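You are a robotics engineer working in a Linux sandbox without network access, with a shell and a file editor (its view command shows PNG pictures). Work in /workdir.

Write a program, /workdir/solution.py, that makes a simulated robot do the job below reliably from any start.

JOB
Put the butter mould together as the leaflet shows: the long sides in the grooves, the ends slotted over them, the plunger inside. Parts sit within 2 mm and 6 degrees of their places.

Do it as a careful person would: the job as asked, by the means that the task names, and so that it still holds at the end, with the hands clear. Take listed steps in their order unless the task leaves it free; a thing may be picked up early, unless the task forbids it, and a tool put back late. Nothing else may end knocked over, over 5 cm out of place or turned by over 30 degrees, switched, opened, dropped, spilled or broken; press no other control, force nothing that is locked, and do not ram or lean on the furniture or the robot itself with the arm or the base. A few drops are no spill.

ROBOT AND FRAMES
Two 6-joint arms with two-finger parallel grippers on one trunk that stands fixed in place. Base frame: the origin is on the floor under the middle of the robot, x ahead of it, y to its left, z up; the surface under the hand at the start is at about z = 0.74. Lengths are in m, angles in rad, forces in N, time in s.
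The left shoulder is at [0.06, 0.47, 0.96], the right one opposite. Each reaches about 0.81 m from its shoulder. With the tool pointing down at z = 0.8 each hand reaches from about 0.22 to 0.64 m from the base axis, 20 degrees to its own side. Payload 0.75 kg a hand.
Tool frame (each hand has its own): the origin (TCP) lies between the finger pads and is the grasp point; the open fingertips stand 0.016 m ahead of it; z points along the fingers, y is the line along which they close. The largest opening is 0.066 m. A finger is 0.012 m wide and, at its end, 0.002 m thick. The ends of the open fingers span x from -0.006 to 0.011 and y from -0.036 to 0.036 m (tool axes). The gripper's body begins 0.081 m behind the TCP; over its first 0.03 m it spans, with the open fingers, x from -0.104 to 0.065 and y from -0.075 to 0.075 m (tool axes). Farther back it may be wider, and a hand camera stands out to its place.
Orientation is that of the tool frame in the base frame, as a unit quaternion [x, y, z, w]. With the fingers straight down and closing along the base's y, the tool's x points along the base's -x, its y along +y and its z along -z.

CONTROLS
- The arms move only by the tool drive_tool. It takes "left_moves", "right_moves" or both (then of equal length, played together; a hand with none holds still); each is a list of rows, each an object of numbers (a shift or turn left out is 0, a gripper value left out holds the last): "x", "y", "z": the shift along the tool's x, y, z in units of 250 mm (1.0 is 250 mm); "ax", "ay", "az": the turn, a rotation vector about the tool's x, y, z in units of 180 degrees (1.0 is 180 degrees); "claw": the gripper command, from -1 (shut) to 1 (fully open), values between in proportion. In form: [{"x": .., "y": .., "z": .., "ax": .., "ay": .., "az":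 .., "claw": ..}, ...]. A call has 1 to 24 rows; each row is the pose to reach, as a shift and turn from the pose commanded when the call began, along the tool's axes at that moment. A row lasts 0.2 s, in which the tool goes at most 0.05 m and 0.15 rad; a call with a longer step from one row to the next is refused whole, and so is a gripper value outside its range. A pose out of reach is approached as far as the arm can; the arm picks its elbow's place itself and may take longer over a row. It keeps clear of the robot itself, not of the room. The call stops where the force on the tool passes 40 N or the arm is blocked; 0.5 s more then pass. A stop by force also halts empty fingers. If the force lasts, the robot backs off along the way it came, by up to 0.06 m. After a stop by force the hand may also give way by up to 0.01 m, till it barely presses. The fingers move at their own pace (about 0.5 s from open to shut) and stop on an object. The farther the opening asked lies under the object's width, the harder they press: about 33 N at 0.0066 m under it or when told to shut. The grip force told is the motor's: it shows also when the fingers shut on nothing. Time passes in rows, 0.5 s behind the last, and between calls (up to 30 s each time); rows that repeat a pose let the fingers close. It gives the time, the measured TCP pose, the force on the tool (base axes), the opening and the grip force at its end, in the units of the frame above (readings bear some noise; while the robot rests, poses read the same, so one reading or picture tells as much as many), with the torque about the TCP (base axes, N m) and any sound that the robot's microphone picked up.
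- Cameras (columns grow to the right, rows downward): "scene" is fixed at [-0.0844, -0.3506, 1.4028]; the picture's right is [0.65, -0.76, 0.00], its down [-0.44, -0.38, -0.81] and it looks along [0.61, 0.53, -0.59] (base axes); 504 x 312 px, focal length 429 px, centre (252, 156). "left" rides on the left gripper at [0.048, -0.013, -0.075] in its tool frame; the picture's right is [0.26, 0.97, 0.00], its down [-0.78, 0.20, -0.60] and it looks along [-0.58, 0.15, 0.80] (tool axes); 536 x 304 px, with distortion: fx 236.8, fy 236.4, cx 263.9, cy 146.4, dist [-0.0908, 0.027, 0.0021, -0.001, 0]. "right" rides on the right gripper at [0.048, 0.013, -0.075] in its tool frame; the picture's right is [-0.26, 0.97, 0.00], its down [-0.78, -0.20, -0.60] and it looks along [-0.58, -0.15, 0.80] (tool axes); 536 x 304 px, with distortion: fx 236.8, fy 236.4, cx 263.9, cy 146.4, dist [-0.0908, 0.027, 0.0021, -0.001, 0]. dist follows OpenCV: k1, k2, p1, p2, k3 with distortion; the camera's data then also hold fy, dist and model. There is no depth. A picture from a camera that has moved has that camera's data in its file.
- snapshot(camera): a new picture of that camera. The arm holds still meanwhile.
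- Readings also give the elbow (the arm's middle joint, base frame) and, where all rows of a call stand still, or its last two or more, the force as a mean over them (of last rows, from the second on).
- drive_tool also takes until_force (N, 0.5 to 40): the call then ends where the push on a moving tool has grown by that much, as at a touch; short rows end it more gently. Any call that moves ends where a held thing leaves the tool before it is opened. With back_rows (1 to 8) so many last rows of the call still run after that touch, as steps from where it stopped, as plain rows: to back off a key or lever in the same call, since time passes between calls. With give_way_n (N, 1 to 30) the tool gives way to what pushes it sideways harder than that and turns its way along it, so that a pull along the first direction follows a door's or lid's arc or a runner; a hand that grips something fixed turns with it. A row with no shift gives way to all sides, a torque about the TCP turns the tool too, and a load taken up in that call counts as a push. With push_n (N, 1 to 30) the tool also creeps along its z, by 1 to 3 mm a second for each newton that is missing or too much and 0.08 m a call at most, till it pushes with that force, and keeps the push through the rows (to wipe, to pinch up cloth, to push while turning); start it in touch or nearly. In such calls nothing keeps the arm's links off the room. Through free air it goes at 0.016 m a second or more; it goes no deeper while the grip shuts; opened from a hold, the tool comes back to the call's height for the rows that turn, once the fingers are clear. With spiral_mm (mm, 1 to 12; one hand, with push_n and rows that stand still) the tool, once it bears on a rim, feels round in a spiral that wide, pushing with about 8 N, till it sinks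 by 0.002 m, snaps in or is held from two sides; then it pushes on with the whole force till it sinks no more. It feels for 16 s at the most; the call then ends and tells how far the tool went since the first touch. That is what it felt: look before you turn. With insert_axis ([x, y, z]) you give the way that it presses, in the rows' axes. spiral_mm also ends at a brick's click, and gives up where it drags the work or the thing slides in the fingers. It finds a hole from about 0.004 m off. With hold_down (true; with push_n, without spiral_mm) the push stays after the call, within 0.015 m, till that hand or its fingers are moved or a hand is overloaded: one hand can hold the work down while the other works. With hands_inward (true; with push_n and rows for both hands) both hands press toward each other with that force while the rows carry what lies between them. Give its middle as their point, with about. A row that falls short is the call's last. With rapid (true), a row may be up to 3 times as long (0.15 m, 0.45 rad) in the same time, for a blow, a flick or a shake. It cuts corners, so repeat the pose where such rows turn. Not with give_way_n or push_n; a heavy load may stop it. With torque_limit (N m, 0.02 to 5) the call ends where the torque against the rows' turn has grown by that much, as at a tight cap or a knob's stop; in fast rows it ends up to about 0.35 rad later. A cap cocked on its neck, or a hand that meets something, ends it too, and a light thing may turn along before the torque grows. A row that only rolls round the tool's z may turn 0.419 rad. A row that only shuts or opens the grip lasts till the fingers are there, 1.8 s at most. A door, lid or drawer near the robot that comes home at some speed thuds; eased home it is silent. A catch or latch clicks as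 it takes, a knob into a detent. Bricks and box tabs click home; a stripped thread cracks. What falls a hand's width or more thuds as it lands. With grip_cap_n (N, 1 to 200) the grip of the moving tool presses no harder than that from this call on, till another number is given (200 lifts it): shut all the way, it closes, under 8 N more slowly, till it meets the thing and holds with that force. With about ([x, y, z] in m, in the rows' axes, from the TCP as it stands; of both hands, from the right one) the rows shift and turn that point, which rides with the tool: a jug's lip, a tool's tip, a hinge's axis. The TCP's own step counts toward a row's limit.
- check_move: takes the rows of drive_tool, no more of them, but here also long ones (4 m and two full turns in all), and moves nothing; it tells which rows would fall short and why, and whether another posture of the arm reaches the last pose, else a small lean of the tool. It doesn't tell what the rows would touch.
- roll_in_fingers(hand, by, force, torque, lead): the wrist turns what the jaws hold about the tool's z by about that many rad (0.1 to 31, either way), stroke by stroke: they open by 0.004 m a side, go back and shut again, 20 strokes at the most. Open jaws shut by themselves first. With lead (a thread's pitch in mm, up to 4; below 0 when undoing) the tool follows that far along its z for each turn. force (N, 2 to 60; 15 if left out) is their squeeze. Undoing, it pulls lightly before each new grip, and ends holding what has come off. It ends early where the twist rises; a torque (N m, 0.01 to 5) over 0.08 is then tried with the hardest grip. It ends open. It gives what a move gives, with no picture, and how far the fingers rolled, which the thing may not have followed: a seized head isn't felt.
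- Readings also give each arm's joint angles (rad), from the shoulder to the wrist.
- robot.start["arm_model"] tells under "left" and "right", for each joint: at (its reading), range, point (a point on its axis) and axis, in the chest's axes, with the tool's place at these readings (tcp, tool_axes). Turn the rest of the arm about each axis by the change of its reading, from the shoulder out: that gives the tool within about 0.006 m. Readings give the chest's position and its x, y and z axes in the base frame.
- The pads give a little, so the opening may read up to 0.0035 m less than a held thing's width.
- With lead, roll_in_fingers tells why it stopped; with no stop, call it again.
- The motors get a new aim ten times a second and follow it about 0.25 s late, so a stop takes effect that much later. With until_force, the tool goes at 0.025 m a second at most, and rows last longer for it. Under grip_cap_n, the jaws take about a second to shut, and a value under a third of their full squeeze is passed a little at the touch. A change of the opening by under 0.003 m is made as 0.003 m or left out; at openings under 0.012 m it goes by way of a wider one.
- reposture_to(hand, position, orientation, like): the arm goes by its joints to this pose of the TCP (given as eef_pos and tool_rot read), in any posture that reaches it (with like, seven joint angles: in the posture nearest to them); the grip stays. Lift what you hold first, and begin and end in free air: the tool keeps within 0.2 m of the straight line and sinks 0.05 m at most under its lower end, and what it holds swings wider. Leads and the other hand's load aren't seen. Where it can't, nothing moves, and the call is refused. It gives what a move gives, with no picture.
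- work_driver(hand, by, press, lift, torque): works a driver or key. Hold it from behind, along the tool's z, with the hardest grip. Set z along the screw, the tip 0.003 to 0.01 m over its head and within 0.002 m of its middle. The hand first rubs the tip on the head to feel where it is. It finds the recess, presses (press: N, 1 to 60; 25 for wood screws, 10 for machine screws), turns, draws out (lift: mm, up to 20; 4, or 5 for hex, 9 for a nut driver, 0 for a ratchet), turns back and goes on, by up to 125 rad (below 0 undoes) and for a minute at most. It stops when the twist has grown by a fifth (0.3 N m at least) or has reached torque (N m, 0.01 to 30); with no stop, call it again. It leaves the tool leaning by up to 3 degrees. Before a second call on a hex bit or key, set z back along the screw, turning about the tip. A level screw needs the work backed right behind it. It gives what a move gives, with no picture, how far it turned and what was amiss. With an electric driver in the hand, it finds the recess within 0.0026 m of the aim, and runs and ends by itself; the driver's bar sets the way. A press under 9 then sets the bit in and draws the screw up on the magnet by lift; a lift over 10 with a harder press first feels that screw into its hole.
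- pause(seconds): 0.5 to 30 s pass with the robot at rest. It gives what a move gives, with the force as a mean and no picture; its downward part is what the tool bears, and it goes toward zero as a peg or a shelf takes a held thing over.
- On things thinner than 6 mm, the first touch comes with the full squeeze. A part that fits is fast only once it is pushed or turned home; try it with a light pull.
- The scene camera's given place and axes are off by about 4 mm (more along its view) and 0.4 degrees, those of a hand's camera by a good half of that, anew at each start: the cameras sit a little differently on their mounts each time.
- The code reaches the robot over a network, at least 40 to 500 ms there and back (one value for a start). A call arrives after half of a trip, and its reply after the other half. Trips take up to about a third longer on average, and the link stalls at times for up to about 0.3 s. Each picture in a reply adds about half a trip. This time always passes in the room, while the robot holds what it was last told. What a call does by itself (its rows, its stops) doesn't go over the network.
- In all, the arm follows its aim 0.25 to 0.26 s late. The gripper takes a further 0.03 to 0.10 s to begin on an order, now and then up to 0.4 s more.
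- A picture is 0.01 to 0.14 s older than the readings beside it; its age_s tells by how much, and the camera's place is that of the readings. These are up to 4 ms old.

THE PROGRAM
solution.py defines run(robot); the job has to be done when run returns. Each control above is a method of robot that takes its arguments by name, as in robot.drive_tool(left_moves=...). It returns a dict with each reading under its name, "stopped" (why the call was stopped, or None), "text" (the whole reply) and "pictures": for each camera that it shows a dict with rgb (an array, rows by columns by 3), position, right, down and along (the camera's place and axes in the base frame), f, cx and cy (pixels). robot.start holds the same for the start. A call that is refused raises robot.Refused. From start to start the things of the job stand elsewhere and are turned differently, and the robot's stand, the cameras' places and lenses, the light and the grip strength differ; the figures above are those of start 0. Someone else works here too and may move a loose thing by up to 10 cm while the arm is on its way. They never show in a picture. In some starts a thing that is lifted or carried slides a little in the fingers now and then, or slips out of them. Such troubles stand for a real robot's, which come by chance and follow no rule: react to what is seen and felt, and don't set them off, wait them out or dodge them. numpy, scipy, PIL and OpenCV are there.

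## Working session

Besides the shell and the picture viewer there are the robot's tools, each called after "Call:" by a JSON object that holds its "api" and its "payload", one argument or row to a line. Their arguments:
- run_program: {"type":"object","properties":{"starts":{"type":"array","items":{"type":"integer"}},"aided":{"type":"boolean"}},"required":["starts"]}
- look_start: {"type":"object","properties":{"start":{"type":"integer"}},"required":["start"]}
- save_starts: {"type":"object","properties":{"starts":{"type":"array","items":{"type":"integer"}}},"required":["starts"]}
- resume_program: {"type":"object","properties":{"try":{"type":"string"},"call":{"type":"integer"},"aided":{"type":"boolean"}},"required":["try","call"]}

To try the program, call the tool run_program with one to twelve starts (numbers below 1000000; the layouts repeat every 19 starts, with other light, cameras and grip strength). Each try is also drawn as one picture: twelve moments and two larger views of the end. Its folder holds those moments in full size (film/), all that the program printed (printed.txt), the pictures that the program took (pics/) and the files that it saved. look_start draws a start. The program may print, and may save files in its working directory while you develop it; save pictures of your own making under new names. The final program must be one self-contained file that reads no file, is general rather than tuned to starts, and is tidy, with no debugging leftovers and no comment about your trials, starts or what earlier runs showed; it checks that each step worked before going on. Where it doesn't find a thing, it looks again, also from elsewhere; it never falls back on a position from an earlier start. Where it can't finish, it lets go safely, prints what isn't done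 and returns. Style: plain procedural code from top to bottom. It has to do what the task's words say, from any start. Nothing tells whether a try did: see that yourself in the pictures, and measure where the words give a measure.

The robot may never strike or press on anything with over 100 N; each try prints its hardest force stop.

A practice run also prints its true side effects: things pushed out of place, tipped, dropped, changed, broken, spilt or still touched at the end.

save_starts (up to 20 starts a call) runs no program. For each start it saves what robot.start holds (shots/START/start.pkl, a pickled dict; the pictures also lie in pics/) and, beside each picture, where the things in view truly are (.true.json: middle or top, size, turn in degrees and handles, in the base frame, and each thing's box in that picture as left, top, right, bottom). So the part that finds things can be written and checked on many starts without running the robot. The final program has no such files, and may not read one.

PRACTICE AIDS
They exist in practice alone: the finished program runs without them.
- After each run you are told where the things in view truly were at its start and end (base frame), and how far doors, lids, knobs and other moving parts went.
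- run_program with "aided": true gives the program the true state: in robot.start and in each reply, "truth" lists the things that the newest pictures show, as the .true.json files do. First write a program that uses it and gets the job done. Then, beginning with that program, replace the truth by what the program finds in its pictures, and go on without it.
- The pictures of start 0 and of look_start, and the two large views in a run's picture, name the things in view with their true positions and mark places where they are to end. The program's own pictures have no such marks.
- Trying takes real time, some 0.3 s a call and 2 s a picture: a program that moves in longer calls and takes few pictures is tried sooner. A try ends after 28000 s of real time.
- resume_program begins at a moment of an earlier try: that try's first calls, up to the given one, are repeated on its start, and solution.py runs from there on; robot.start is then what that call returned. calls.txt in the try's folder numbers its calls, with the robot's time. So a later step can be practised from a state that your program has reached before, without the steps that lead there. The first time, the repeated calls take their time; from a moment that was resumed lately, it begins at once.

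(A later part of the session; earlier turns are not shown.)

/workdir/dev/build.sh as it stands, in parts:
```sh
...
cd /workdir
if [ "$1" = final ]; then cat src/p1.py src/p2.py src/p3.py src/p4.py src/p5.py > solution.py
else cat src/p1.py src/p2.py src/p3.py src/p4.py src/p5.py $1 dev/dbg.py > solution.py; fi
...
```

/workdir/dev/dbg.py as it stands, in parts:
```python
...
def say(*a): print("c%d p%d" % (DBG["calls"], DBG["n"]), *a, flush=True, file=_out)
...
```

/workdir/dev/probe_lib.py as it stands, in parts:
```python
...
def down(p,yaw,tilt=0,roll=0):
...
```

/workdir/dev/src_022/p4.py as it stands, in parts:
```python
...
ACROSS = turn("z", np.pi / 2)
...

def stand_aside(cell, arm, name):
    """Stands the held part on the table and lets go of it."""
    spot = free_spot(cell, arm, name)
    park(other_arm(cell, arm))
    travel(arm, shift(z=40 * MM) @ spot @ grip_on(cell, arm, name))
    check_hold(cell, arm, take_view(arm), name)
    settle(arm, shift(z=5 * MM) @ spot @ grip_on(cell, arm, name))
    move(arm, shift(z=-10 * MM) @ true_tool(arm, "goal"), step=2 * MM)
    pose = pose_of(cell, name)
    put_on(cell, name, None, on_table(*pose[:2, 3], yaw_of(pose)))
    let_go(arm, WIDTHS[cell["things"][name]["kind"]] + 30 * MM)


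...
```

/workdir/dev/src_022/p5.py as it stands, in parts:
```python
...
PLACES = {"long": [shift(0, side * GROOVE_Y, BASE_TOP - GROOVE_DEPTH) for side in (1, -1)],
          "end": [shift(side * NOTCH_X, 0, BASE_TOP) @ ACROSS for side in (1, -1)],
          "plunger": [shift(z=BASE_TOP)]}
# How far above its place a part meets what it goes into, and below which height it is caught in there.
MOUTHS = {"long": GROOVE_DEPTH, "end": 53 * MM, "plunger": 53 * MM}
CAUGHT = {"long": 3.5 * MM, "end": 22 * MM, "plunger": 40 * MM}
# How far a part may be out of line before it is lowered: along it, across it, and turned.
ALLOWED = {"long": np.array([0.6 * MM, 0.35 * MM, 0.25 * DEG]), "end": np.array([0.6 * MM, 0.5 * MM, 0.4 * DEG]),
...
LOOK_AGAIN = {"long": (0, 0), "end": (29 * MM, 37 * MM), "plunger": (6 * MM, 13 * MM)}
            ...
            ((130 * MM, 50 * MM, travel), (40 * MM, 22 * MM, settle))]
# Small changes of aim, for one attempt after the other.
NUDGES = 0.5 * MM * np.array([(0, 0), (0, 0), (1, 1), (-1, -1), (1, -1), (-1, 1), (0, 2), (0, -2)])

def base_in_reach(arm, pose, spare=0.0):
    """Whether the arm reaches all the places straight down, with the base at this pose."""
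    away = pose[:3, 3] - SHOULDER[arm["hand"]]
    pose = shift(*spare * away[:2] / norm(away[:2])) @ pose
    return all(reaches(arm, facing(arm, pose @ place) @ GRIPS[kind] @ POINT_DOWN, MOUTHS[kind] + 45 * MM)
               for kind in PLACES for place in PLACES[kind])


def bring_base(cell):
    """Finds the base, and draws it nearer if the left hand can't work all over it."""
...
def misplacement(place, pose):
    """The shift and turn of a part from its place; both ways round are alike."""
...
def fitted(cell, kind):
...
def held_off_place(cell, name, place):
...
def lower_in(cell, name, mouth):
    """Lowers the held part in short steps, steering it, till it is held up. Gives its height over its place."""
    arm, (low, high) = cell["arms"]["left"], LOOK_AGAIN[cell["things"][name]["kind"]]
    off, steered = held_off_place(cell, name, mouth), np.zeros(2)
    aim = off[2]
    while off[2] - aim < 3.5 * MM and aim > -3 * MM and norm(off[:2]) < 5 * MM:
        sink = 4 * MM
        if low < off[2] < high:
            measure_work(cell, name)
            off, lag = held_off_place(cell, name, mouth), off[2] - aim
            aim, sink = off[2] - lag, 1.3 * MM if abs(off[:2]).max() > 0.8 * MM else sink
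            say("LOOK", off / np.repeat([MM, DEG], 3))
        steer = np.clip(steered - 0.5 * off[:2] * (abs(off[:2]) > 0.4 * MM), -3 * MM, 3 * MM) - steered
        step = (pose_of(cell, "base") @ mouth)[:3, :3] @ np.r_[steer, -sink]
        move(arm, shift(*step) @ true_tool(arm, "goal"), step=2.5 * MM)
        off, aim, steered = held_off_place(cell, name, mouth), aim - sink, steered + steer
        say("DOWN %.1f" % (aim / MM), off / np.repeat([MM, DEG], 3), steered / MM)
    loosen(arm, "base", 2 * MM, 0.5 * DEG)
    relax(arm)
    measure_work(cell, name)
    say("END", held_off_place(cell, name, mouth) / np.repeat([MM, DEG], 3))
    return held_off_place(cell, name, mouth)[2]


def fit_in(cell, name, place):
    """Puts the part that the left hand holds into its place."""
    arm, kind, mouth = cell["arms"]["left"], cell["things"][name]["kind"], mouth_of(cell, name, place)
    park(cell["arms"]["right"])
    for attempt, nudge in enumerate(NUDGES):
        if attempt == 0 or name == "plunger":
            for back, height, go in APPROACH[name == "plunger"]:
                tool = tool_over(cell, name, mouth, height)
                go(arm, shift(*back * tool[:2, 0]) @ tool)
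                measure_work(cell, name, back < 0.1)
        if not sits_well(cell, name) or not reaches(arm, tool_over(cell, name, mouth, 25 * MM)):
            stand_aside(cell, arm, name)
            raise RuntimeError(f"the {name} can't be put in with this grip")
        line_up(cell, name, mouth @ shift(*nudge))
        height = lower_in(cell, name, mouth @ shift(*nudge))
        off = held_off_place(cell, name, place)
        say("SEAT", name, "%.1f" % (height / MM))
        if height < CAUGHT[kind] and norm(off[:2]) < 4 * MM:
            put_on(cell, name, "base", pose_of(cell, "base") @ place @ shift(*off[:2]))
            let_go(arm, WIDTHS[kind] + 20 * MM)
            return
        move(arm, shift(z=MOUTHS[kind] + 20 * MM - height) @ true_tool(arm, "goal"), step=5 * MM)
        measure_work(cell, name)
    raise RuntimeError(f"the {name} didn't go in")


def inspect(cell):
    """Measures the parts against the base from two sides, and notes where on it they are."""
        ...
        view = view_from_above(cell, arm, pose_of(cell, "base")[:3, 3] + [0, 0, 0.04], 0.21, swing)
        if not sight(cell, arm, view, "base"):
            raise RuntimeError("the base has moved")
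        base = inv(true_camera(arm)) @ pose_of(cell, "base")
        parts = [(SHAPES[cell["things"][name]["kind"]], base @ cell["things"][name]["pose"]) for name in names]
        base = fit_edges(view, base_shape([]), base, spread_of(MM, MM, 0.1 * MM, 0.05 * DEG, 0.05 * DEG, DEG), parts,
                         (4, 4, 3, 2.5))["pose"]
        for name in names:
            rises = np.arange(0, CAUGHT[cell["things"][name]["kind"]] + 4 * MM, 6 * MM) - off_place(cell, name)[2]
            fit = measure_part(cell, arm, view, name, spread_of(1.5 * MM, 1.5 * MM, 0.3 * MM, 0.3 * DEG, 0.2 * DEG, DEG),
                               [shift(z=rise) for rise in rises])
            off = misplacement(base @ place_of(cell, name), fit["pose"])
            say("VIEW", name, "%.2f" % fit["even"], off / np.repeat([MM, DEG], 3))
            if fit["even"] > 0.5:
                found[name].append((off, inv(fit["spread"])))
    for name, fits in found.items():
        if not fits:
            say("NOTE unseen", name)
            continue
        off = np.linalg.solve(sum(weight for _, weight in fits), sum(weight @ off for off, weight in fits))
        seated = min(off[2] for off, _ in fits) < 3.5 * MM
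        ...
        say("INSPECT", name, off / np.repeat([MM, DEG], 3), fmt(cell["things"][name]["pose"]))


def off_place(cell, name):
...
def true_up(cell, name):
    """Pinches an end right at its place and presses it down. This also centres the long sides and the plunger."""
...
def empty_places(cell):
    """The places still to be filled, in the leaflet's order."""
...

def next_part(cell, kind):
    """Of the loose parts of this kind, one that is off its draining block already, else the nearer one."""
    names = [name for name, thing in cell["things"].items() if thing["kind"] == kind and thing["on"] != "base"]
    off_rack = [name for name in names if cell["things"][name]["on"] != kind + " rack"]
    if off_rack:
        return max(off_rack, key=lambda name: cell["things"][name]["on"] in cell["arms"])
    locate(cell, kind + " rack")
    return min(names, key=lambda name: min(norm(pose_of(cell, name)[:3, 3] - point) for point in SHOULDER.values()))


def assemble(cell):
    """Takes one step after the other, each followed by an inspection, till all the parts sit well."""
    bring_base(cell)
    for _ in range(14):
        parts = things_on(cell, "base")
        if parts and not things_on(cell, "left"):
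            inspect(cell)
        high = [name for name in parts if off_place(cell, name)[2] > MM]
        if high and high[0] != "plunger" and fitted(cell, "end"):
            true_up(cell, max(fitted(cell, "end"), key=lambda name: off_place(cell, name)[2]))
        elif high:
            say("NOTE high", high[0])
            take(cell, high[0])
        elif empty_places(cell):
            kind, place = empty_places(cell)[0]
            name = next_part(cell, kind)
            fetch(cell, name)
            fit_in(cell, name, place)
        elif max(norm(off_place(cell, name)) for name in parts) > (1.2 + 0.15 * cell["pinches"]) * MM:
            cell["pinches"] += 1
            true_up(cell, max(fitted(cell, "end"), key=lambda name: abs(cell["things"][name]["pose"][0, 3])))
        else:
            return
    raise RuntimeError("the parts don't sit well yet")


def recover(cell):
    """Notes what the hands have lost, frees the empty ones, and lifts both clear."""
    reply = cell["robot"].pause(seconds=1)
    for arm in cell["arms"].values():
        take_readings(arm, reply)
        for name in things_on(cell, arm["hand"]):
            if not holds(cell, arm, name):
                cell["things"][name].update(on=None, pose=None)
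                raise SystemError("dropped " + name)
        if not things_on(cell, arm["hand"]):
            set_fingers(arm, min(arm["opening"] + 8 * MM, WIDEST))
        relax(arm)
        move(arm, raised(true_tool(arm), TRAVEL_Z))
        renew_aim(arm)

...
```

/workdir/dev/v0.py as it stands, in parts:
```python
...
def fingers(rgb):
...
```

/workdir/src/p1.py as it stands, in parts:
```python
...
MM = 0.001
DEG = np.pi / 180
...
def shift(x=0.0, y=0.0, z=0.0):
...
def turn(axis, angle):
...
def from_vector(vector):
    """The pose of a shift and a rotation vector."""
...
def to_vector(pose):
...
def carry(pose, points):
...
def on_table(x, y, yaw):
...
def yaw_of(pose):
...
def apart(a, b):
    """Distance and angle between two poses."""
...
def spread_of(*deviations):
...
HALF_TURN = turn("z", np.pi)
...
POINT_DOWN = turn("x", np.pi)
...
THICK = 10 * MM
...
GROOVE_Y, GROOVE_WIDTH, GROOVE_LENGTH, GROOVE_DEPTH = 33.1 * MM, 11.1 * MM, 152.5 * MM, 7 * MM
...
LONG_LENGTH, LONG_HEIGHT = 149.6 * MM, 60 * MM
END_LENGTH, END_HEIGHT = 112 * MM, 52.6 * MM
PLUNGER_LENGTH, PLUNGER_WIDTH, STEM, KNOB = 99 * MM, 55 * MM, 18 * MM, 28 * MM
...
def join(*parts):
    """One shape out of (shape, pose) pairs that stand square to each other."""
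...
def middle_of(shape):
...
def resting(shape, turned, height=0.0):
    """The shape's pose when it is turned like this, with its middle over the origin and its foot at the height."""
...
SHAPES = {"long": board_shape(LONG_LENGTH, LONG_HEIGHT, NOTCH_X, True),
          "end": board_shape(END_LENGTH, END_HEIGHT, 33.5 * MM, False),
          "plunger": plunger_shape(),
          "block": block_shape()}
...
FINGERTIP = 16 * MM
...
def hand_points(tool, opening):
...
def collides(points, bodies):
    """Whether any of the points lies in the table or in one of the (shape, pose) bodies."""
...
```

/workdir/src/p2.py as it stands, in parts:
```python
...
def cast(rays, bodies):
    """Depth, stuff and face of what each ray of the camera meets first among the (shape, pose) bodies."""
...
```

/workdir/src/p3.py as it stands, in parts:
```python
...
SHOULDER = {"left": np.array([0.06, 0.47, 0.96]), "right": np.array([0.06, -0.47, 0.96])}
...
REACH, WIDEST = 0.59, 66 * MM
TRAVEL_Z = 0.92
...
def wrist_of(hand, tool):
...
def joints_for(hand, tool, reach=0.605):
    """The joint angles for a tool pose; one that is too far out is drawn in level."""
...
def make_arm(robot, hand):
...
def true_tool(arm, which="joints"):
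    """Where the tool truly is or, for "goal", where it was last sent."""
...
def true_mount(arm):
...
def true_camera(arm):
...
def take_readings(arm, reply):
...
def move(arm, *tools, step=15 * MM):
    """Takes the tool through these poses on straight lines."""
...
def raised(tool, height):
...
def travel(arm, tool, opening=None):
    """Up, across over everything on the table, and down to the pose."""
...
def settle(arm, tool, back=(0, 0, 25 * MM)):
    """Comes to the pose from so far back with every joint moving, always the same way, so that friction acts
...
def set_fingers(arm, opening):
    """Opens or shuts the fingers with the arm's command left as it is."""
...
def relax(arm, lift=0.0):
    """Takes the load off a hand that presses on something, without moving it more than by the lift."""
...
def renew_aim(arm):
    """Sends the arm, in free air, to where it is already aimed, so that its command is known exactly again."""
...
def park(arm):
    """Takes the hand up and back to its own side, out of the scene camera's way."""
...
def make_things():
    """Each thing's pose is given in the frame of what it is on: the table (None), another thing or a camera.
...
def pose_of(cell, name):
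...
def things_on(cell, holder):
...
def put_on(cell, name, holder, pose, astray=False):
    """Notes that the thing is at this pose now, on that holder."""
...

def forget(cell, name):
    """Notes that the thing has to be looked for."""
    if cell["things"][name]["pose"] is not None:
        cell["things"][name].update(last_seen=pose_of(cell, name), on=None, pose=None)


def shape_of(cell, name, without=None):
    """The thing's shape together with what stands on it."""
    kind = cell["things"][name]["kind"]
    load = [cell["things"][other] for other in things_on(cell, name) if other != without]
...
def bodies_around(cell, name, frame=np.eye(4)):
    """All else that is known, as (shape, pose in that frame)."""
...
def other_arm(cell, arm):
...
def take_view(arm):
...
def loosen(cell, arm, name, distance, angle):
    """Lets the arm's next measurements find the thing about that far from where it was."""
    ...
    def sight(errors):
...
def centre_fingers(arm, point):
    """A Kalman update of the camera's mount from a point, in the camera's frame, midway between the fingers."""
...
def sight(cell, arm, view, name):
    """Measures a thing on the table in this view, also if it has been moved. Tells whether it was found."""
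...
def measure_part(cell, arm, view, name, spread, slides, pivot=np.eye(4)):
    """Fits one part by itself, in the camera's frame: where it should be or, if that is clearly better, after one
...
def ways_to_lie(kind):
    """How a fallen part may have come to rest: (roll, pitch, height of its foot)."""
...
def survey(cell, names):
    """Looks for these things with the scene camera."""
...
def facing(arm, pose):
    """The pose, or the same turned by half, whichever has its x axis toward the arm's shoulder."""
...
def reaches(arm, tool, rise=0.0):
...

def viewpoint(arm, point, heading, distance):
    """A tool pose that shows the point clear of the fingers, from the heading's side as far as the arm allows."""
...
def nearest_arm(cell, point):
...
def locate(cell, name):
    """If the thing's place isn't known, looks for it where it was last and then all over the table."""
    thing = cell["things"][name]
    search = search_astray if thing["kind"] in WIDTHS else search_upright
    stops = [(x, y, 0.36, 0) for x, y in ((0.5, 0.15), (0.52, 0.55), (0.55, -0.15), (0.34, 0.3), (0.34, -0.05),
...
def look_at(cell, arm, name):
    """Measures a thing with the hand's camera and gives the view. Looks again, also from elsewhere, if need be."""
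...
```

```bash
cd /workdir && python - <<'EOF'
p=open('src/p3.py').read()
old=p[p.index('def forget'):p.index('def shape_of')]
new='''def forget(cell, name):
    """Notes that the thing has to be looked for."""
    thing = cell["things"][name]
    if cell["things"].get(thing["on"], thing)["pose"] is not None:
        thing["last_seen"] = pose_of(cell, name)
    thing.update(on=None, pose=None)


'''
p=p.replace(old,new)
p=p.replace('search_astray if thing["kind"] in WIDTHS else search_upright','search_upright if thing["kind"] in ("base", "block") else search_astray')
old=p[p.index('def viewpoint'):p.index('def viewpoint')]
p=p.replace('''def viewpoint(''','''def strain(arm, tool):
    """How near the pose takes the arm to the end of its reach or of a wrist joint's range: 1 at the very end."""
    roll, bend, spin = joints_for(arm["hand"], tool)[3:]
    out = norm(wrist_of(arm["hand"], tool))
    return max(abs(out - 0.39) / (REACH - 0.39), abs(roll) / 2.8, abs(bend - 1.2) / 0.9, abs(spin) / 2.8)


def viewpoint(''')
open('src/p3.py','w').write(p)

open('src/p4.py','w').write('''

# ---------------------------------------------------------------- choosing a grip

GRIPS = {"long": shift(20 * MM, 0, LONG_HEIGHT - 18 * MM), "end": shift(z=END_HEIGHT - 18 * MM),
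         "plunger": shift(z=71 * MM)}
# What the fingers span when they take a part from its top, and from its side.
WIDTHS = {"long": (THICK, LONG_HEIGHT), "end": (THICK, END_HEIGHT), "plunger": (KNOB, STEM)}
# Where the base or a draining block is held to draw it: middle, width and gripping height of the strip between a
# groove and the outer side, or of the long side that stands in that groove.
HANDLES = {"base": (53.1 * MM, 28.8 * MM, 33 * MM), "block": (41.8 * MM, 16.5 * MM, 29 * MM),
           "long": (GROOVE_Y, THICK, 57 * MM)}


def list_grips(kind):
    """The ways to take a part, the best first, as (cost, the tool's pose in the part's frame). The tool leans
    where the arm's reach calls for it. Grips from the side are for a part that has fallen."""
    if kind == "plunger":
        spins = [turn("z", angle * DEG) for angle in range(0, 360, 15)]
        tops = [(0.16 * (abs(spin[0, 0]) > 0.01), spin @ GRIPS[kind]) for spin in spins]
        sides = [spin @ shift(0, -3 * MM, 36 * MM) @ turn("x", -np.pi / 2) @ ACROSS for spin in spins]
    else:
        spins, (usual, _, height) = (np.eye(4), HALF_TURN), GRIPS[kind][:3, 3]
        tops = [(0.7 * (x != usual) + abs(x - usual), spin @ shift(x, 0, height))
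                for spin, x in product(spins, MM * np.array([0, 20, -20, 38, -38]))]
        sides = [spin @ shift(x, 2 * MM, WIDTHS[kind][1] / 2) @ turn("x", -np.pi / 2)
                 for spin, x in product(spins, MM * np.array([17, -17, 43, -43]))]
    grips = []
    for lean in np.arange(0, 37, 3) * DEG:
        tool = POINT_DOWN @ turn("y", -lean)
        grips += [(cost + lean, top @ tool) for cost, top in tops]
        grips += [(2 + lean + 10 * norm(tips[:2, 3]), tips @ spin @ tool @ shift(z=-FINGERTIP))
                  for tips, spin in product(sides, (np.eye(4), HALF_TURN))]
    return sorted(grips, key=lambda item: item[0])


ALL_GRIPS = {kind: list_grips(kind) for kind in GRIPS}


def from_side(grip):
    return grip[2, 2] > -0.68


def width_at(kind, grip):
    return WIDTHS[kind][int(from_side(grip))]


def opening_for(kind, grip):
    return min(width_at(kind, grip) + 23 * MM, WIDEST)


def toward_shoulder(arm, tool):
    """The cosine of the angle, seen from above, between the tool's x axis and the way to the shoulder."""
    way = (SHOULDER[arm["hand"]] - tool[:3, 3])[:2]
    return tool[:2, 0] @ way / norm(way)


def plan_part_grip(arm, kind, pose, bodies=()):
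    """The best (cost, grip) with which the arm gets at the part without touching the bodies; or (inf, None)."""
    for cost, grip in ALL_GRIPS[kind]:
        tool = pose @ grip
        steep, turned = -tool[2, 2], toward_shoulder(arm, tool)
        if (steep > np.cos(50 * DEG) and turned >= 0 and reaches(arm, tool, 30 * MM) and strain(arm, tool) < 1
                and not collides(hand_points(tool, opening_for(kind, grip)), bodies)):
            return cost, grip
    return np.inf, None


def plan_grip(arm, pose, grip, most=36 * DEG):
    """The tool's pose at a grip on an upright thing, leaning as little as the arm's reach allows; or None."""
    for lean in np.arange(0, most + DEG, 3 * DEG):
        tool = inv(pose) @ facing(arm, pose) @ grip @ POINT_DOWN @ turn("y", -lean)
        if reaches(arm, pose @ tool, 30 * MM):
            return tool
    return None


def best_hand(cell, name):
    """The arm that gets at the part best, and its grip, which is None if there is no way. A part that comes up
    on its side has to change hands, and is wanted in the left."""
    kind, pose, bodies = cell["things"][name]["kind"], pose_of(cell, name), bodies_around(cell, name)
    left, right = (plan_part_grip(arm, kind, pose, bodies) for arm in cell["arms"].values())
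    if right[1] is None:
        return cell["arms"]["left"] if left[1] is not None else nearest_arm(cell, pose[:3, 3]), left[1]
    if right[0] + (-0.2 if from_side(right[1]) else 0.28) < left[0]:
        return cell["arms"]["right"], right[1]
    return cell["arms"]["left"], left[1]


def grip_on(cell, arm, name):
    """The tool's pose in the frame of the part that it holds."""
    return inv(true_mount(arm) @ cell["things"][name]["pose"])


def clearance(cell, name, pose):
    """How far the thing would be from all else on the table at this pose."""
    own = carry(pose, shape_of(cell, name)["points"][::5])[:, :2]
    rest = np.vstack([carry(pose_of(cell, other), shape_of(cell, other)["points"][::5])[:, :2]
                      for other in things_on(cell, None) if other != name])
    return norm(own[:, None] - rest, axis=2).min()


# ---------------------------------------------------------------- handling the things

def close_in(cell, arm, name, grip, opening, sideways=1.5 * MM):
    """Brings the open hand to the grip on a thing, measuring the thing again on the way."""
    planned = pose_of(cell, name)
    travel(arm, planned @ grip @ shift(z=-65 * MM), opening)
    for attempt in range(12):
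        if not sight(cell, arm, take_view(arm), name) or apart(pose_of(cell, name), planned)[0] > 12 * MM:
            raise RuntimeError(f"the {name} has moved")
        target = pose_of(cell, name) @ grip
        off = to_vector(inv(target) @ true_tool(arm)) / (1 + 0.1 * attempt)
        if norm(off[:3]) < 2 * MM and abs(off[1]) < sideways and norm(off[3:]) < 1.2 * DEG:
            return
        settle(arm, target, -60 * MM * target[:3, 2])
    raise RuntimeError(f"the hand didn't get to its place at the {name}")


def shut_on(arm, name, width):
    set_fingers(arm, 0)
    if abs(arm["opening"] - width) > 4.5 * MM:
        raise RuntimeError(f"the fingers missed the {name}")


def let_go(arm, opening):
    relax(arm)
    set_fingers(arm, opening)
    move(arm, true_tool(arm, "goal") @ shift(z=-55 * MM), step=10 * MM)


def holds(arm):
    return arm["opening"] > 5 * MM


def check_hold(cell, arm, view, name, fresh=False):
    """Measures the part in the fingers if the grip is fresh or the part has slid. Tells whether it was seen."""
    if not holds(arm):
        raise RuntimeError(f"the {name} isn't in the fingers")
    spread = spread_of([0.3 * MM] * 3, 0.3 * DEG, 0.2 * DEG, 0.3 * DEG)
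    if fresh:
        spread += spread_of([MM] * 3, 0, DEG, 0) + spread_of(0, 0, 0, 0.7 * DEG, 0, DEG) * (name == "plunger")
    for across in ([0], [-8, 8]):
        slides = [shift(x * MM, 0, z * MM) for x in across for z in range(-4, 21, 4)]
        fit = measure_part(cell, arm, view, name, spread, slides, grip_on(cell, arm, name))
        if fit["even"] > 0.6:
            if fresh or fit["slid"]:
                cell["things"][name]["pose"] = fit["pose"]
            return True
    return False


def grasp(cell, arm, name, grip, pose):
    """Shuts the fingers on the part at that pose. They centre it, and square up a board."""
    off = to_vector(inv(true_tool(arm)) @ pose @ grip)
    off[[1] if name == "plunger" else [1, 3, 5]] = 0
    shut_on(arm, name, width_at(cell["things"][name]["kind"], grip))
    put_on(cell, name, arm["hand"], true_tool(arm) @ from_vector(off) @ inv(grip))
    cell["things"][name]["tries"] = 0


def lift(cell, arm, name):
    """Lifts the part that has just been grasped, and measures how it sits in the fingers."""
    move(arm, shift(z=40 * MM) @ true_tool(arm, "goal"), step=8 * MM)
    seen, grip = check_hold(cell, arm, take_view(arm), name, fresh=True), grip_on(cell, arm, name)
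    if seen and name != "plunger" and not from_side(grip):
        centre_fingers(arm, carry(cell["things"][name]["pose"], grip[:3, 3] * [1, 0, 1]))


def pick_up(cell, arm, name, grip):
    """Takes the part with the tool at this pose in its frame. At a part on its side the fingertips feel their
    way down to what it lies on."""
    thing = cell["things"][name]
    target = (thing["pose"] if thing["on"] else np.eye(4)) @ grip
    if from_side(grip):
        close_in(cell, arm, thing["on"] or name, target @ shift(z=-7 * MM), opening_for(thing["kind"], grip), 0.8 * MM)
        move(arm, true_tool(arm, "goal") @ shift(z=17 * MM), step=2 * MM)
        relax(arm)
    else:
        close_in(cell, arm, thing["on"] or name, target, opening_for(thing["kind"], grip))
    grasp(cell, arm, name, grip, pose_of(cell, name))
    lift(cell, arm, name)


def drag(cell, arm, name, fits, farthest, widest_turn):
    """Takes hold of the base or a draining block and draws it, as little as will do, to where fits(pose)."""
    pose, kind = pose_of(cell, name), cell["things"][name]["kind"]
    side = np.sign(pose[:2, 1] @ (SHOULDER[arm["hand"]] - pose[:3, 3])[:2])
    if kind == "base" and any(side * cell["things"][part]["pose"][1, 3] > 0.02 for part in things_on(cell, name)):
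        kind = "long"
    middle, width, height = HANDLES[kind]
    handle = shift(y=middle * side)
    grips = (plan_grip(arm, pose @ handle, shift(along, 0, height), most)
             for along, most in ((0, 0), (20 * MM, 0), (30 * MM, 36 * DEG)))
    grip = next((handle @ grip for grip in grips if grip is not None), None)
    x, y, _ = SHOULDER[arm["hand"]] - pose[:3, 3]
    room = min(clearance(cell, name, pose) - 2 * MM, 25 * MM)
    moves = product(np.arange(0, farthest + MM, 10 * MM), np.arange(-60, 61, 20) * DEG,
                    np.arange(-widest_turn, widest_turn + DEG, 5 * DEG))
    for far, way, twist in sorted(moves, key=lambda move: move[0] + 0.002 * abs(move[1]) + 0.1 * abs(move[2])):
        step = far * np.array([np.cos(np.arctan2(y, x) + way), np.sin(np.arctan2(y, x) + way)])
        path = [shift(*step * share) @ pose @ turn("z", twist * share) for share in (0.25, 0.5, 0.75, 1)]
        if grip is not None and fits(path[-1]) and min(clearance(cell, name, spot) for spot in path) > room:
            break
    else:
        raise RuntimeError(f"the {name} can't be brought within reach")
    opening = width + (23 * MM if kind == "long" else 7 * MM)
    close_in(cell, arm, name, grip, opening)
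    shut_on(arm, name, width)
    held = inv(true_tool(arm)) @ pose_of(cell, name)
    move(arm, path[-1] @ inv(pose) @ true_tool(arm, "goal"), step=8 * MM)
    pose = true_tool(arm) @ held
    cell["things"][name]["pose"] = on_table(*pose[:2, 3], yaw_of(pose))
    loosen(cell, arm, name, 5 * MM, 2 * DEG)
    let_go(arm, opening)


def pull_clear(cell, arm, name):
    """Sets the shut fingertips on a fallen part that can't be gripped, and draws it toward open table."""
    shape, pose = shape_of(cell, name), pose_of(cell, name)
    middle = carry(pose, middle_of(shape))
    top = 1 - cast(np.array([[0, 0, 1.0]]), [(shape, inv(shift(*middle[:2], 1) @ POINT_DOWN) @ pose)])[0][0]
    crowd = np.vstack([carry(body, other["points"]) for other, body in bodies_around(cell, name)])

    def unease(step):
        far = norm(middle + step - SHOULDER[arm["hand"]])
        return (np.exp(-norm((crowd - middle - step)[:, :2], axis=1) / 0.04).mean() + 10 * max(far - 0.5, 0) ** 2
                + 10 * max(0.33 - middle[0] - step[0], 0) ** 2)

    step = min((turn("z", way * DEG)[:3, 0] * 60 * MM for way in range(0, 360, 20)), key=unease)
    x, y, _ = SHOULDER[arm["hand"]] - middle
    spot = shift(*middle[:2], max(top, middle[2])) @ turn("z", np.arctan2(y, x))
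    grip = plan_grip(arm, spot, np.eye(4), 45 * DEG)
    if grip is None:
        raise RuntimeError(f"the {name} is out of reach")
    tool = spot @ grip @ shift(z=-FINGERTIP)
    travel(arm, shift(z=25 * MM) @ tool, 0)
    move(arm, shift(z=-7 * MM) @ tool, shift(z=-10 * MM) @ shift(*step) @ tool, step=5 * MM)
    move(arm, shift(z=50 * MM) @ true_tool(arm, "goal"))
    forget(cell, name)


def free_spot(cell, arm, name, rest):
    """The roomiest spot where the arm can set its part down, resting like this, for the left hand to take."""
    grip, again = grip_on(cell, arm, name), GRIPS[cell["things"][name]["kind"]] @ POINT_DOWN
    spots = []
    for x, y, swing in product(np.arange(0.30, 0.47, 0.02), np.arange(-0.1, 0.7, 0.025), (0, 0.6, -0.6)):
        heading = np.arctan2(SHOULDER[arm["hand"]][1] - y, SHOULDER[arm["hand"]][0] - x)
        spot = on_table(x, y, heading + swing - yaw_of(rest @ grip))
        if reaches(arm, spot @ rest @ grip, 0.06) and reaches(cell["arms"]["left"], spot @ again, 0.1):
            effort = 0.01 * abs(swing) + 0.02 * norm((spot - true_tool(arm))[:2, 3]) + 0.3 * max(0.36 - x, 0)
            spots.append((min(clearance(cell, name, spot @ rest), 0.07) - effort, spot @ rest))
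    if not spots:
        raise RuntimeError(f"there is no spot to put the {name} on")
    return max(spots, key=lambda item: item[0])[1]


def put_down(cell, arm, name):
    """Stands the held part on the table, or lays it there if it is held from its side, and lets go of it."""
    kind, grip = cell["things"][name]["kind"], grip_on(cell, arm, name)
    rest = resting(SHAPES[kind], POINT_DOWN @ inv(grip)) if from_side(grip) else np.eye(4)
    spot = free_spot(cell, arm, name, rest)
    park(other_arm(cell, arm))
    travel(arm, shift(z=40 * MM) @ spot @ grip)
    check_hold(cell, arm, take_view(arm), name)
    settle(arm, shift(z=5 * MM) @ spot @ grip_on(cell, arm, name))
    move(arm, shift(z=-10 * MM) @ true_tool(arm, "goal"), step=2 * MM)
    pose = pose_of(cell, name)
    put_on(cell, name, None, pose if from_side(grip) else on_table(*pose[:2, 3], yaw_of(pose)), from_side(grip))
    let_go(arm, min(width_at(kind, grip) + 30 * MM, WIDEST))


def plan_meeting(giver, taker, kind, held):
    """The part's pose and the taker's grip for a change of hands, with the two tools in a V between the arms."""
    busy = cKDTree(hand_points(held, width_at(kind, held)))
    plans = []
    for cost, grip in ALL_GRIPS[kind]:
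        gap = busy.query(hand_points(grip, opening_for(kind, grip)))[0].min() if grip[2, 2] < -0.999 else 0
        for x, y, swing, tilt in product((0.34, 0.4), (-0.05, 0, 0.05), (-0.6, -0.3, 0, 0.3, 0.6), (-0.2, 0, 0.2)):
            if gap > 3 * MM:
                frame = turn("z", swing - np.sign(SHOULDER[giver["hand"]][1]) * np.pi / 2) @ turn("y", tilt)
                ways = np.array([held[:3, 2] - grip[:3, 2], -held[:3, 2] - grip[:3, 2]])
                pose = from_vector(np.r_[0, 0, 0, Rotation.align_vectors(frame[:3, [0, 2]].T, ways)[0].as_rotvec()])
                pose = shift(x, y, 0.9) @ pose @ shift(*-grip[:3, 3])
                worst = max(strain(giver, pose @ held), strain(taker, pose @ grip),
                            strain(taker, pose @ grip @ shift(z=-0.14)))
                plans.append((max(worst, 0.8) + 0.1 * (worst + cost) - 20 * min(gap, 12 * MM), worst, pose, grip))
    plans = [plan for plan in plans if plan[1] < 1]
    return min(plans, key=lambda plan: plan[0])[2:] if plans else None


def hand_over(cell, giver, name):
    """Passes a part that is held from its side to the other hand, which takes it by its top."""
    taker, thing = other_arm(cell, giver), cell["things"][name]
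    plan = plan_meeting(giver, taker, thing["kind"], grip_on(cell, giver, name))
    if plan is None:
        return put_down(cell, giver, name)
    pose, grip = plan
    opening, held = opening_for(thing["kind"], grip), thing["pose"]
    look_at(cell, taker, "base")
    park(taker)
    travel(giver, pose @ grip_on(cell, giver, name))
    put_on(cell, name, None, pose_of(cell, name), astray=True)
    try:
        travel(taker, thing["pose"] @ grip @ shift(z=-0.14), opening)
        if not sight(cell, taker, take_view(taker), name):
            raise RuntimeError(f"the {name} wasn't seen in the other hand")
        close_in(cell, taker, name, grip, opening)
    finally:
        pose = thing["pose"]
        thing.update(on=giver["hand"], pose=held, astray=False)
    grasp(cell, taker, name, grip, pose)
    let_go(giver, WIDEST)
    move(giver, true_tool(giver, "goal") @ shift(z=-60 * MM))
    park(giver)
    lift(cell, taker, name)


def take(cell, name):
    """Picks the part up with the hand that gets at it best; if none does, draws it or its block to a better spot."""
    thing = cell["things"][name]
    thing["tries"] += 1
    if thing["tries"] % 4 == 0:
        forget(cell, name)
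    kind, holder = thing["kind"], thing["on"] or name
    locate(cell, holder)
    arm = best_hand(cell, name)[0]
    view = look_at(cell, arm, holder)
    on_block = cell["things"][holder]["kind"] == "block"
    if on_block:
        fit = measure_part(cell, arm, view, name, spread_of(MM, MM, 0.5 * MM, DEG, 0.3 * DEG, 0.5 * DEG),
                           [shift(x * MM) for x in range(-18, 19, 6)])
        if fit["slid"]:
            thing["pose"] = thing["pose"] @ shift((inv(pose_of(cell, name)) @ true_camera(arm) @ fit["pose"])[0, 3])
    if thing["astray"]:
        for other in things_on(cell, None):
            if other != name and norm((pose_of(cell, other) - thing["pose"])[:2, 3]) < 0.17:
                sight(cell, arm, view, other)
    grip = plan_part_grip(arm, kind, pose_of(cell, name), bodies_around(cell, name))[1]
    say("GRIP", name, arm["hand"], None if grip is None else fmt(grip), "at", fmt(pose_of(cell, name)))
    if grip is not None:
        pick_up(cell, arm, name, grip)
    elif on_block:
        drag(cell, arm, holder, lambda spot: plan_part_grip(arm, kind, spot @ thing["pose"])[0] < 31 * DEG,
             40 * MM, 20 * DEG)
    elif best_hand(cell, name)[1] is None:
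        pull_clear(cell, arm, name)


def sits_well(cell, name):
    """Whether the left hand holds the part at the usual spot, deep enough, and nearly straight down."""
    thing = cell["things"][name]
    if thing["on"] != "left":
        return False
    grip, usual = grip_on(cell, cell["arms"]["left"], name), GRIPS[thing["kind"]]
    return (grip[2, 2] < -np.cos(25 * DEG) and grip[2, 3] < usual[2, 3] + 15 * MM
            and abs(grip[0, 3] * np.sign(grip[0, 0]) - usual[0, 3]) < 12 * MM)


def fetch(cell, name):
    """Gets the part into the left hand, by way of the other hand and the table if the first grip won't do."""
    for _ in range(10):
        arm = cell["arms"].get(cell["things"][name]["on"])
        if sits_well(cell, name):
            return
        if arm is None:
            take(cell, name)
        elif from_side(grip_on(cell, arm, name)):
            hand_over(cell, arm, name)
        else:
            put_down(cell, arm, name)
    raise RuntimeError(f"the {name} didn't come into the left hand")
''')

p=open('src/p5.py').read()
p=p.replace("stand_aside","put_down")
rep('''# How far above its place a part meets what it goes into, and below which height it is caught in there.
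''','''# How far above its place a part meets what it goes into, below which height it is caught in there, and below
# which height it may be let go.
''')
rep('''CAUGHT = {"long": 3.5 * MM, "end": 22 * MM, "plunger": 40 * MM}
''','''CAUGHT = {"long": 3.5 * MM, "end": 22 * MM, "plunger": 45 * MM}
SEATED = {"long": 3.5 * MM, "end": 22 * MM, "plunger": 4 * MM}
''')
between('# Small changes of aim','def base_in_reach','''# Small changes of aim, along and across the part, for one attempt after the other.
NUDGES = np.array([(0, 0), (0, 1), (0, -1), (1, 0), (-1, 0), (0, 2), (0, -2), (0, 0)])
NUDGE_SIZE = {"long": 0.5 * MM, "end": 1.5 * MM, "plunger": 0.5 * MM}


''')
rep('''    arm, (low, high) = cell["arms"]["left"], LOOK_AGAIN[cell["things"][name]["kind"]]
    off, steered = held_off_place(cell, name, mouth), np.zeros(2)
    aim = off[2]
    while off[2] - aim < 3.5 * MM and aim > -3 * MM and norm(off[:2]) < 5 * MM:
        sink = 4 * MM
        if low < off[2] < high:''','''    arm, kind = cell["arms"]["left"], cell["things"][name]["kind"]
    off, steered = held_off_place(cell, name, mouth), np.zeros(2)
    aim = off[2]
    while off[2] - aim < (7 if off[2] < CAUGHT[kind] else 3.5) * MM and aim > -3 * MM and norm(off[:2]) < 5 * MM:
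        sink = 4 * MM
        if LOOK_AGAIN[kind][0] < off[2] < LOOK_AGAIN[kind][1]:''')
rep("abs(off[:2]).max() > 0.8 * MM","abs(off[:2]).max() > 1.2 * MM")
rep("(abs(off[:2]) > 0.4 * MM), -3 * MM, 3 * MM)","(abs(off[:2]) > 0.6 * MM), -2 * MM, 2 * MM)")
rep('loosen(arm, "base"','loosen(cell, arm, "base"')
rep("for attempt, nudge in enumerate(NUDGES):","for attempt, nudge in enumerate(NUDGES * NUDGE_SIZE[kind]):")
rep('''        if height < CAUGHT[kind] and norm(off[:2]) < 4 * MM:
            put_on(cell, name, "base", pose_of(cell, "base") @ place @ shift(*off[:2]))
            let_go(arm, WIDTHS[kind] + 20 * MM)''','''        if height < SEATED[kind] and norm(off[:2]) < 4 * MM:
            put_on(cell, name, "base", pose_of(cell, "base") @ place @ shift(*off[:2]))
            let_go(arm, WIDTHS[kind][0] + 20 * MM)''')
rep('''            rises = np.arange(0, CAUGHT[cell["things"][name]["kind"]] + 4 * MM, 6 * MM) - off_place(cell, name)[2]
            fit = measure_part(cell, arm, view, name, spread_of(1.5 * MM, 1.5 * MM, 0.3 * MM, 0.3 * DEG, 0.2 * DEG, DEG),
                               [shift(z=rise) for rise in rises])
''','''            rises = np.arange(0, SEATED[cell["things"][name]["kind"]] + 4 * MM, 6 * MM) - off_place(cell, name)[2]
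            spread = spread_of(1.5 * MM, 1.5 * MM, 0.3 * MM, 0.3 * DEG, 0.2 * DEG, DEG)
            fit = measure_part(cell, arm, view, name, spread, [shift(z=rise) for rise in rises])
''')
rep('''            say("NOTE unseen", name)
''','''            say("NOTE unseen", name)
            forget(cell, name)
''')
between('def next_part','def assemble','''def next_part(cell, kind):
    """Of the loose parts of this kind, the one to take first: one in a hand, one that is off its block and can be
    gripped, the nearer one on the block, and last a fallen one that is hemmed in."""
    def rank(name):
        holder = cell["things"][name]["on"]
        if holder in cell["arms"]:
            return -1
        locate(cell, holder or name)
        if holder == kind + " rack":
            return min(norm(pose_of(cell, name)[:3, 3] - point) for point in SHOULDER.values())
        return 0 if best_hand(cell, name)[1] is not None else 2

    return min((name for name, thing in cell["things"].items() if thing["kind"] == kind and thing["on"] != "base"),
               key=rank)


def find_missing(cell):
    """Looks for the parts that have gone missing. One that turns up in an empty place counts as fitted."""
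    for name, thing in cell["things"].items():
        if thing["kind"] in PLACES and thing["pose"] is None:
            locate(cell, name)
            say("NOTE found", name, fmt(thing["pose"]))
            for kind, place in empty_places(cell) if cell["things"]["base"]["pose"] is not None else []:
                off = misplacement(pose_of(cell, "base") @ place, pose_of(cell, name))
                if kind == thing["kind"] and norm(off[:3]) < 6 * MM and norm(off[3:]) < 5 * DEG:
                    put_on(cell, name, "base", pose_of(cell, "base") @ place)


''')
between('def assemble',None,'''def assemble(cell):
    """Takes one step after the other, each followed by an inspection, till all the parts sit well."""
    find_missing(cell)
    bring_base(cell)
    for _ in range(14):
        if things_on(cell, "base") and not things_on(cell, "left"):
            inspect(cell)
            find_missing(cell)
        parts = things_on(cell, "base")
        high = [name for name in parts if off_place(cell, name)[2] > MM]
        if high and high[0] != "plunger" and fitted(cell, "end"):
            true_up(cell, max(fitted(cell, "end"), key=lambda name: off_place(cell, name)[2]))
        elif high:
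            say("NOTE high", high[0])
            take(cell, high[0])
        elif empty_places(cell):
            kind, place = empty_places(cell)[0]
            name = next_part(cell, kind)
            fetch(cell, name)
            fit_in(cell, name, place)
        elif max(norm(off_place(cell, name)) for name in parts) > (1.2 + 0.15 * cell["pinches"]) * MM:
            cell["pinches"] += 1
            true_up(cell, max(fitted(cell, "end"), key=lambda name: abs(cell["things"][name]["pose"][0, 3])))
        else:
            return
    raise RuntimeError("the parts don't sit well yet")


def recover(cell):
    """Notes what the hands have lost, frees the empty ones, and lifts both clear."""
    reply = cell["robot"].pause(seconds=1)
    for arm in cell["arms"].values():
        take_readings(arm, reply)
        for name in things_on(cell, arm["hand"]):
            if not holds(arm):
                forget(cell, name)
    for arm in sorted(cell["arms"].values(), key=lambda arm: len(things_on(cell, arm["hand"]))):
        if things_on(cell, arm["hand"]):
            relax(arm)
        elif true_tool(arm)[2, 3] < TRAVEL_Z + 30 * MM:
            let_go(arm, min(arm["opening"] + 8 * MM, WIDEST))
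        move(arm, raised(true_tool(arm), TRAVEL_Z))
        renew_aim(arm)


def empty_hands(cell):
    for arm in cell["arms"].values():
        for name in things_on(cell, arm["hand"]):
            put_down(cell, arm, name)
        park(arm)


def persist(cell, step, attempts):
    """Does the step; after any trouble, recovers and tries again. Tells whether it got through."""
    for attempt in range(attempts):
        try:
            if attempt:
                recover(cell)
            step(cell)
            return True
        except (RuntimeError, cell["robot"].Refused) as trouble:
            print("Trouble:", trouble); say("TROUBLE", trouble)
    return False


def first_look(cell):
    survey(cell, ["base", "long rack", "end rack", "plunger"])


def run(robot):
    cell = {"robot": robot, "things": make_things(), "arms": {hand: make_arm(robot, hand) for hand in SHOULDER},
            "pinches": 0}
    persist(cell, first_look, 2)
    done = persist(cell, assemble, 12)
    persist(cell, empty_hands, 3)
    if done:
        print("The mould is together.")
    elif empty_places(cell):
        print("Not done. Still to be put in:", ", ".join(kind for kind, _ in empty_places(cell)))
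    else:
        print("Not done: the parts are in, but may be more than 2 mm from their places.")
''')
open('src/p5.py','w').write(p)
EOF
dev/build.sh && cat > dev/t_plan.py <<'EOF'
exec(''.join(open('/workdir/src/p%d.py'%i).read() for i in range(1,6)))
import time
np.set_printoptions(precision=2,suppress=True,linewidth=200)
def fmt(pose):
    v = to_vector(pose); return "[%.1f %.1f %.1f | %.2f %.2f %.2f]" % (*v[:3] / MM, *v[3:] / DEG)
arms={h:{"hand":h} for h in SHOULDER}
rng=np.random.default_rng(0)
for kind in ("long","end","plunger"):
    for k in range(8):
        rest=ways_to_lie(kind)[(1+k%2) if kind=="plunger" else 0]
        pose=on_table(rng.uniform(.3,.6),rng.uniform(-.25,.6),rng.uniform(0,7))@rest
        h="left" if pose[1,3]>0 else "right"; t=time.time()
        c,g=plan_part_grip(arms[h],kind,pose)
        if g is None: print(kind,fmt(pose),None); continue
        o="right" if h=="left" else "left"
        m=plan_meeting(arms[h],arms[o],kind,g)
        if m is None: print(kind,h,"%.2f"%c,fmt(g),"NO MEETING"); continue
        P,G=m
        gap=cKDTree(hand_points(g,width_at(kind,g))).query(hand_points(G,opening_for(kind,G)))[0].min()
        print(kind,h,"%.2f"%c,g[:3,3]/MM,"take",G[:3,3]/MM,"gap %.0f"%(gap/MM),P[:3,3],joints_for(h,P@g),joints_for(o,P@G),"%.1fs"%(time.time()-t))
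EOF
python dev/t_plan.py
```

```text
1740 solution.py
long [482.6 8.1 745.0 | 89.33 12.90 12.90] None
long left 2.17 [17. 18. 30.] take [-38.   0.  42.] gap 22 [0.43 0.04 0.88] [-0.75  0.73  1.22 -0.43  0.71 -0.79] [ 0.67  0.88  1.2   1.16  1.01 -0.27] 0.2s
long left 2.17 [17. 18. 30.] take [-38.   0.  42.] gap 24 [0.35 0.   0.88] [-0.99  0.65  1.36  0.02  0.54  1.54] [ 0.65  0.79  1.36  1.08  1.23 -0.48] 0.2s
long left 2.17 [17. 18. 30.] take [-38.   0.  42.] gap 22 [0.43 0.04 0.88] [-0.75  0.73  1.22 -0.43  0.71 -0.79] [ 0.67  0.88  1.2   1.16  1.01 -0.27] 0.2s
long right 2.17 [17. 18. 30.] take [-38.   0.  42.] gap 21 [0.36 0.01 0.88] [0.94 0.73 1.22 0.49 0.76 0.65] [-0.64  0.67  1.58 -1.4   0.75  0.41] 0.2s
long left 2.17 [17. 18. 30.] take [-38.   0.  42.] gap 24 [0.35 0.   0.88] [-0.99  0.65  1.36  0.02  0.54  1.54] [ 0.65  0.79  1.36  1.08  1.23 -0.48] 0.2s
long left 2.17 [17. 18. 30.] take [-38.   0.  42.] gap 22 [0.43 0.04 0.88] [-0.75  0.73  1.22 -0.43  0.71 -0.79] [ 0.67  0.88  1.2   1.16  1.01 -0.27] 0.2s
long left 2.17 [17. 18. 30.] take [-38.   0.  42.] gap 22 [0.43 0.04 0.88] [-0.75  0.73  1.22 -0.43  0.71 -0.79] [ 0.67  0.88  1.2   1.16  1.01 -0.27] 0.2s
end left 2.17 [17.  18.  26.3] take [-38.    0.   34.6] gap 22 [0.43 0.04 0.88] [-0.75  0.74  1.2  -0.43  0.72 -0.8 ] [ 0.67  0.88  1.2   1.16  1.01 -0.27] 0.2s
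end left 2.17 [17.  18.  26.3] take [-38.    0.   34.6] gap 22 [0.43 0.04 0.88] [-0.75  0.74  1.2  -0.43  0.72 -0.8 ] [ 0.67  0.88  1.2   1.16  1.01 -0.27] 0.2s
end [485.2 96.0 745.0 | 82.62 42.26 42.26] None
end left 2.17 [17.  18.  26.3] take [-38.    0.   34.6] gap 24 [ 0.36 -0.    0.88] [-0.99  0.66  1.34  0.02  0.56  1.54] [ 0.65  0.79  1.36  1.08  1.23 -0.48] 0.2s
end left 2.17 [17.  18.  26.3] take [-38.    0.   34.6] gap 22 [0.43 0.04 0.88] [-0.75  0.74  1.2  -0.43  0.72 -0.8 ] [ 0.67  0.88  1.2   1.16  1.01 -0.27] 0.2s
end left 2.17 [17.  18.  26.3] take [-38.    0.   34.6] gap 24 [ 0.36 -0.    0.88] [-0.99  0.66  1.34  0.02  0.56  1.54] [ 0.65  0.79  1.36  1.08  1.23 -0.48] 0.2s
end left 2.17 [17.  18.  26.3] take [-38.    0.   34.6] gap 24 [ 0.36 -0.    0.88] [-0.99  0.66  1.34  0.02  0.56  1.54] [ 0.65  0.79  1.36  1.08  1.23 -0.48] 0.2s
end right 2.49 [21.94 17.22 26.3 ] take [-38.    0.   34.6] gap 28 [0.36 0.01 0.89] [0.93 0.7  1.22 0.48 0.8  0.66] [-0.64  0.67  1.58 -1.4   0.75  0.09] 0.2s
plunger left 2.03 [ 0. 13. 36.] take [ 0.  0. 71.] gap 15 [0.4  0.05 0.85] [-0.71  0.71  1.44 -1.01  0.68 -1.56] [ 0.77  0.75  1.31  0.92  0.7  -1.42] 1.3s
plunger left 2.03 [-11.26   6.5   36.  ] take [ 0.  0. 71.] gap 16 [0.4  0.06 0.86] [-0.76  0.71  1.32 -0.61  0.78  1.18] [0.73 0.76 1.43 1.36 0.69 1.29] 1.1s
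plunger right 2.03 [-0. 13. 36.] take [ 0.  0. 71.] gap 16 [ 0.4  -0.06  0.86] [ 0.76  0.71  1.32  0.61  0.78 -1.18] [-0.73  0.76  1.43 -1.36  0.69 -1.29] 1.1s
plunger right 2.45 [-8.21 -8.21 29.49] take [ 0.  0. 71.] gap 17 [ 0.4  -0.12  0.87] [ 0.6   0.59  1.61  1.07  0.74 -1.72] [-0.78  0.89  1.33 -1.72  0.74  1.34] 1.1s
plunger right 2.03 [ 0. 13. 36.] take [ 0.  0. 71.] gap 15 [ 0.4  -0.05  0.85] [0.71 0.71 1.44 1.01 0.68 1.56] [-0.77  0.75  1.31 -0.92  0.7   1.42] 1.1s
plunger left 2.08 [-9.18 -9.18 35.16] take [ 0.  0. 71.] gap 13 [0.4  0.06 0.86] [-0.75  0.71  1.34 -0.65  0.76  1.22] [0.72 0.76 1.44 1.41 0.7  1.5 ] 1.1s
plunger left 2.03 [-0. 13. 36.] take [ 0.  0. 71.] gap 16 [0.4  0.06 0.86] [-0.76  0.71  1.32 -0.61  0.78  1.18] [0.73 0.76 1.43 1.36 0.69 1.29] 1.0s
plunger left 2.03 [-11.26   6.5   36.  ] take [ 0.  0. 71.] gap 16 [0.4  0.06 0.86] [-0.76  0.71  1.32 -0.61  0.78  1.18] [0.73 0.76 1.43 1.36 0.69 1.29] 1.2sTraceback (most recent call last):
  File "<stdin>", line 401, in <module>
NameError: name 'rep' is not defined. Did you mean: 'repr'?
```

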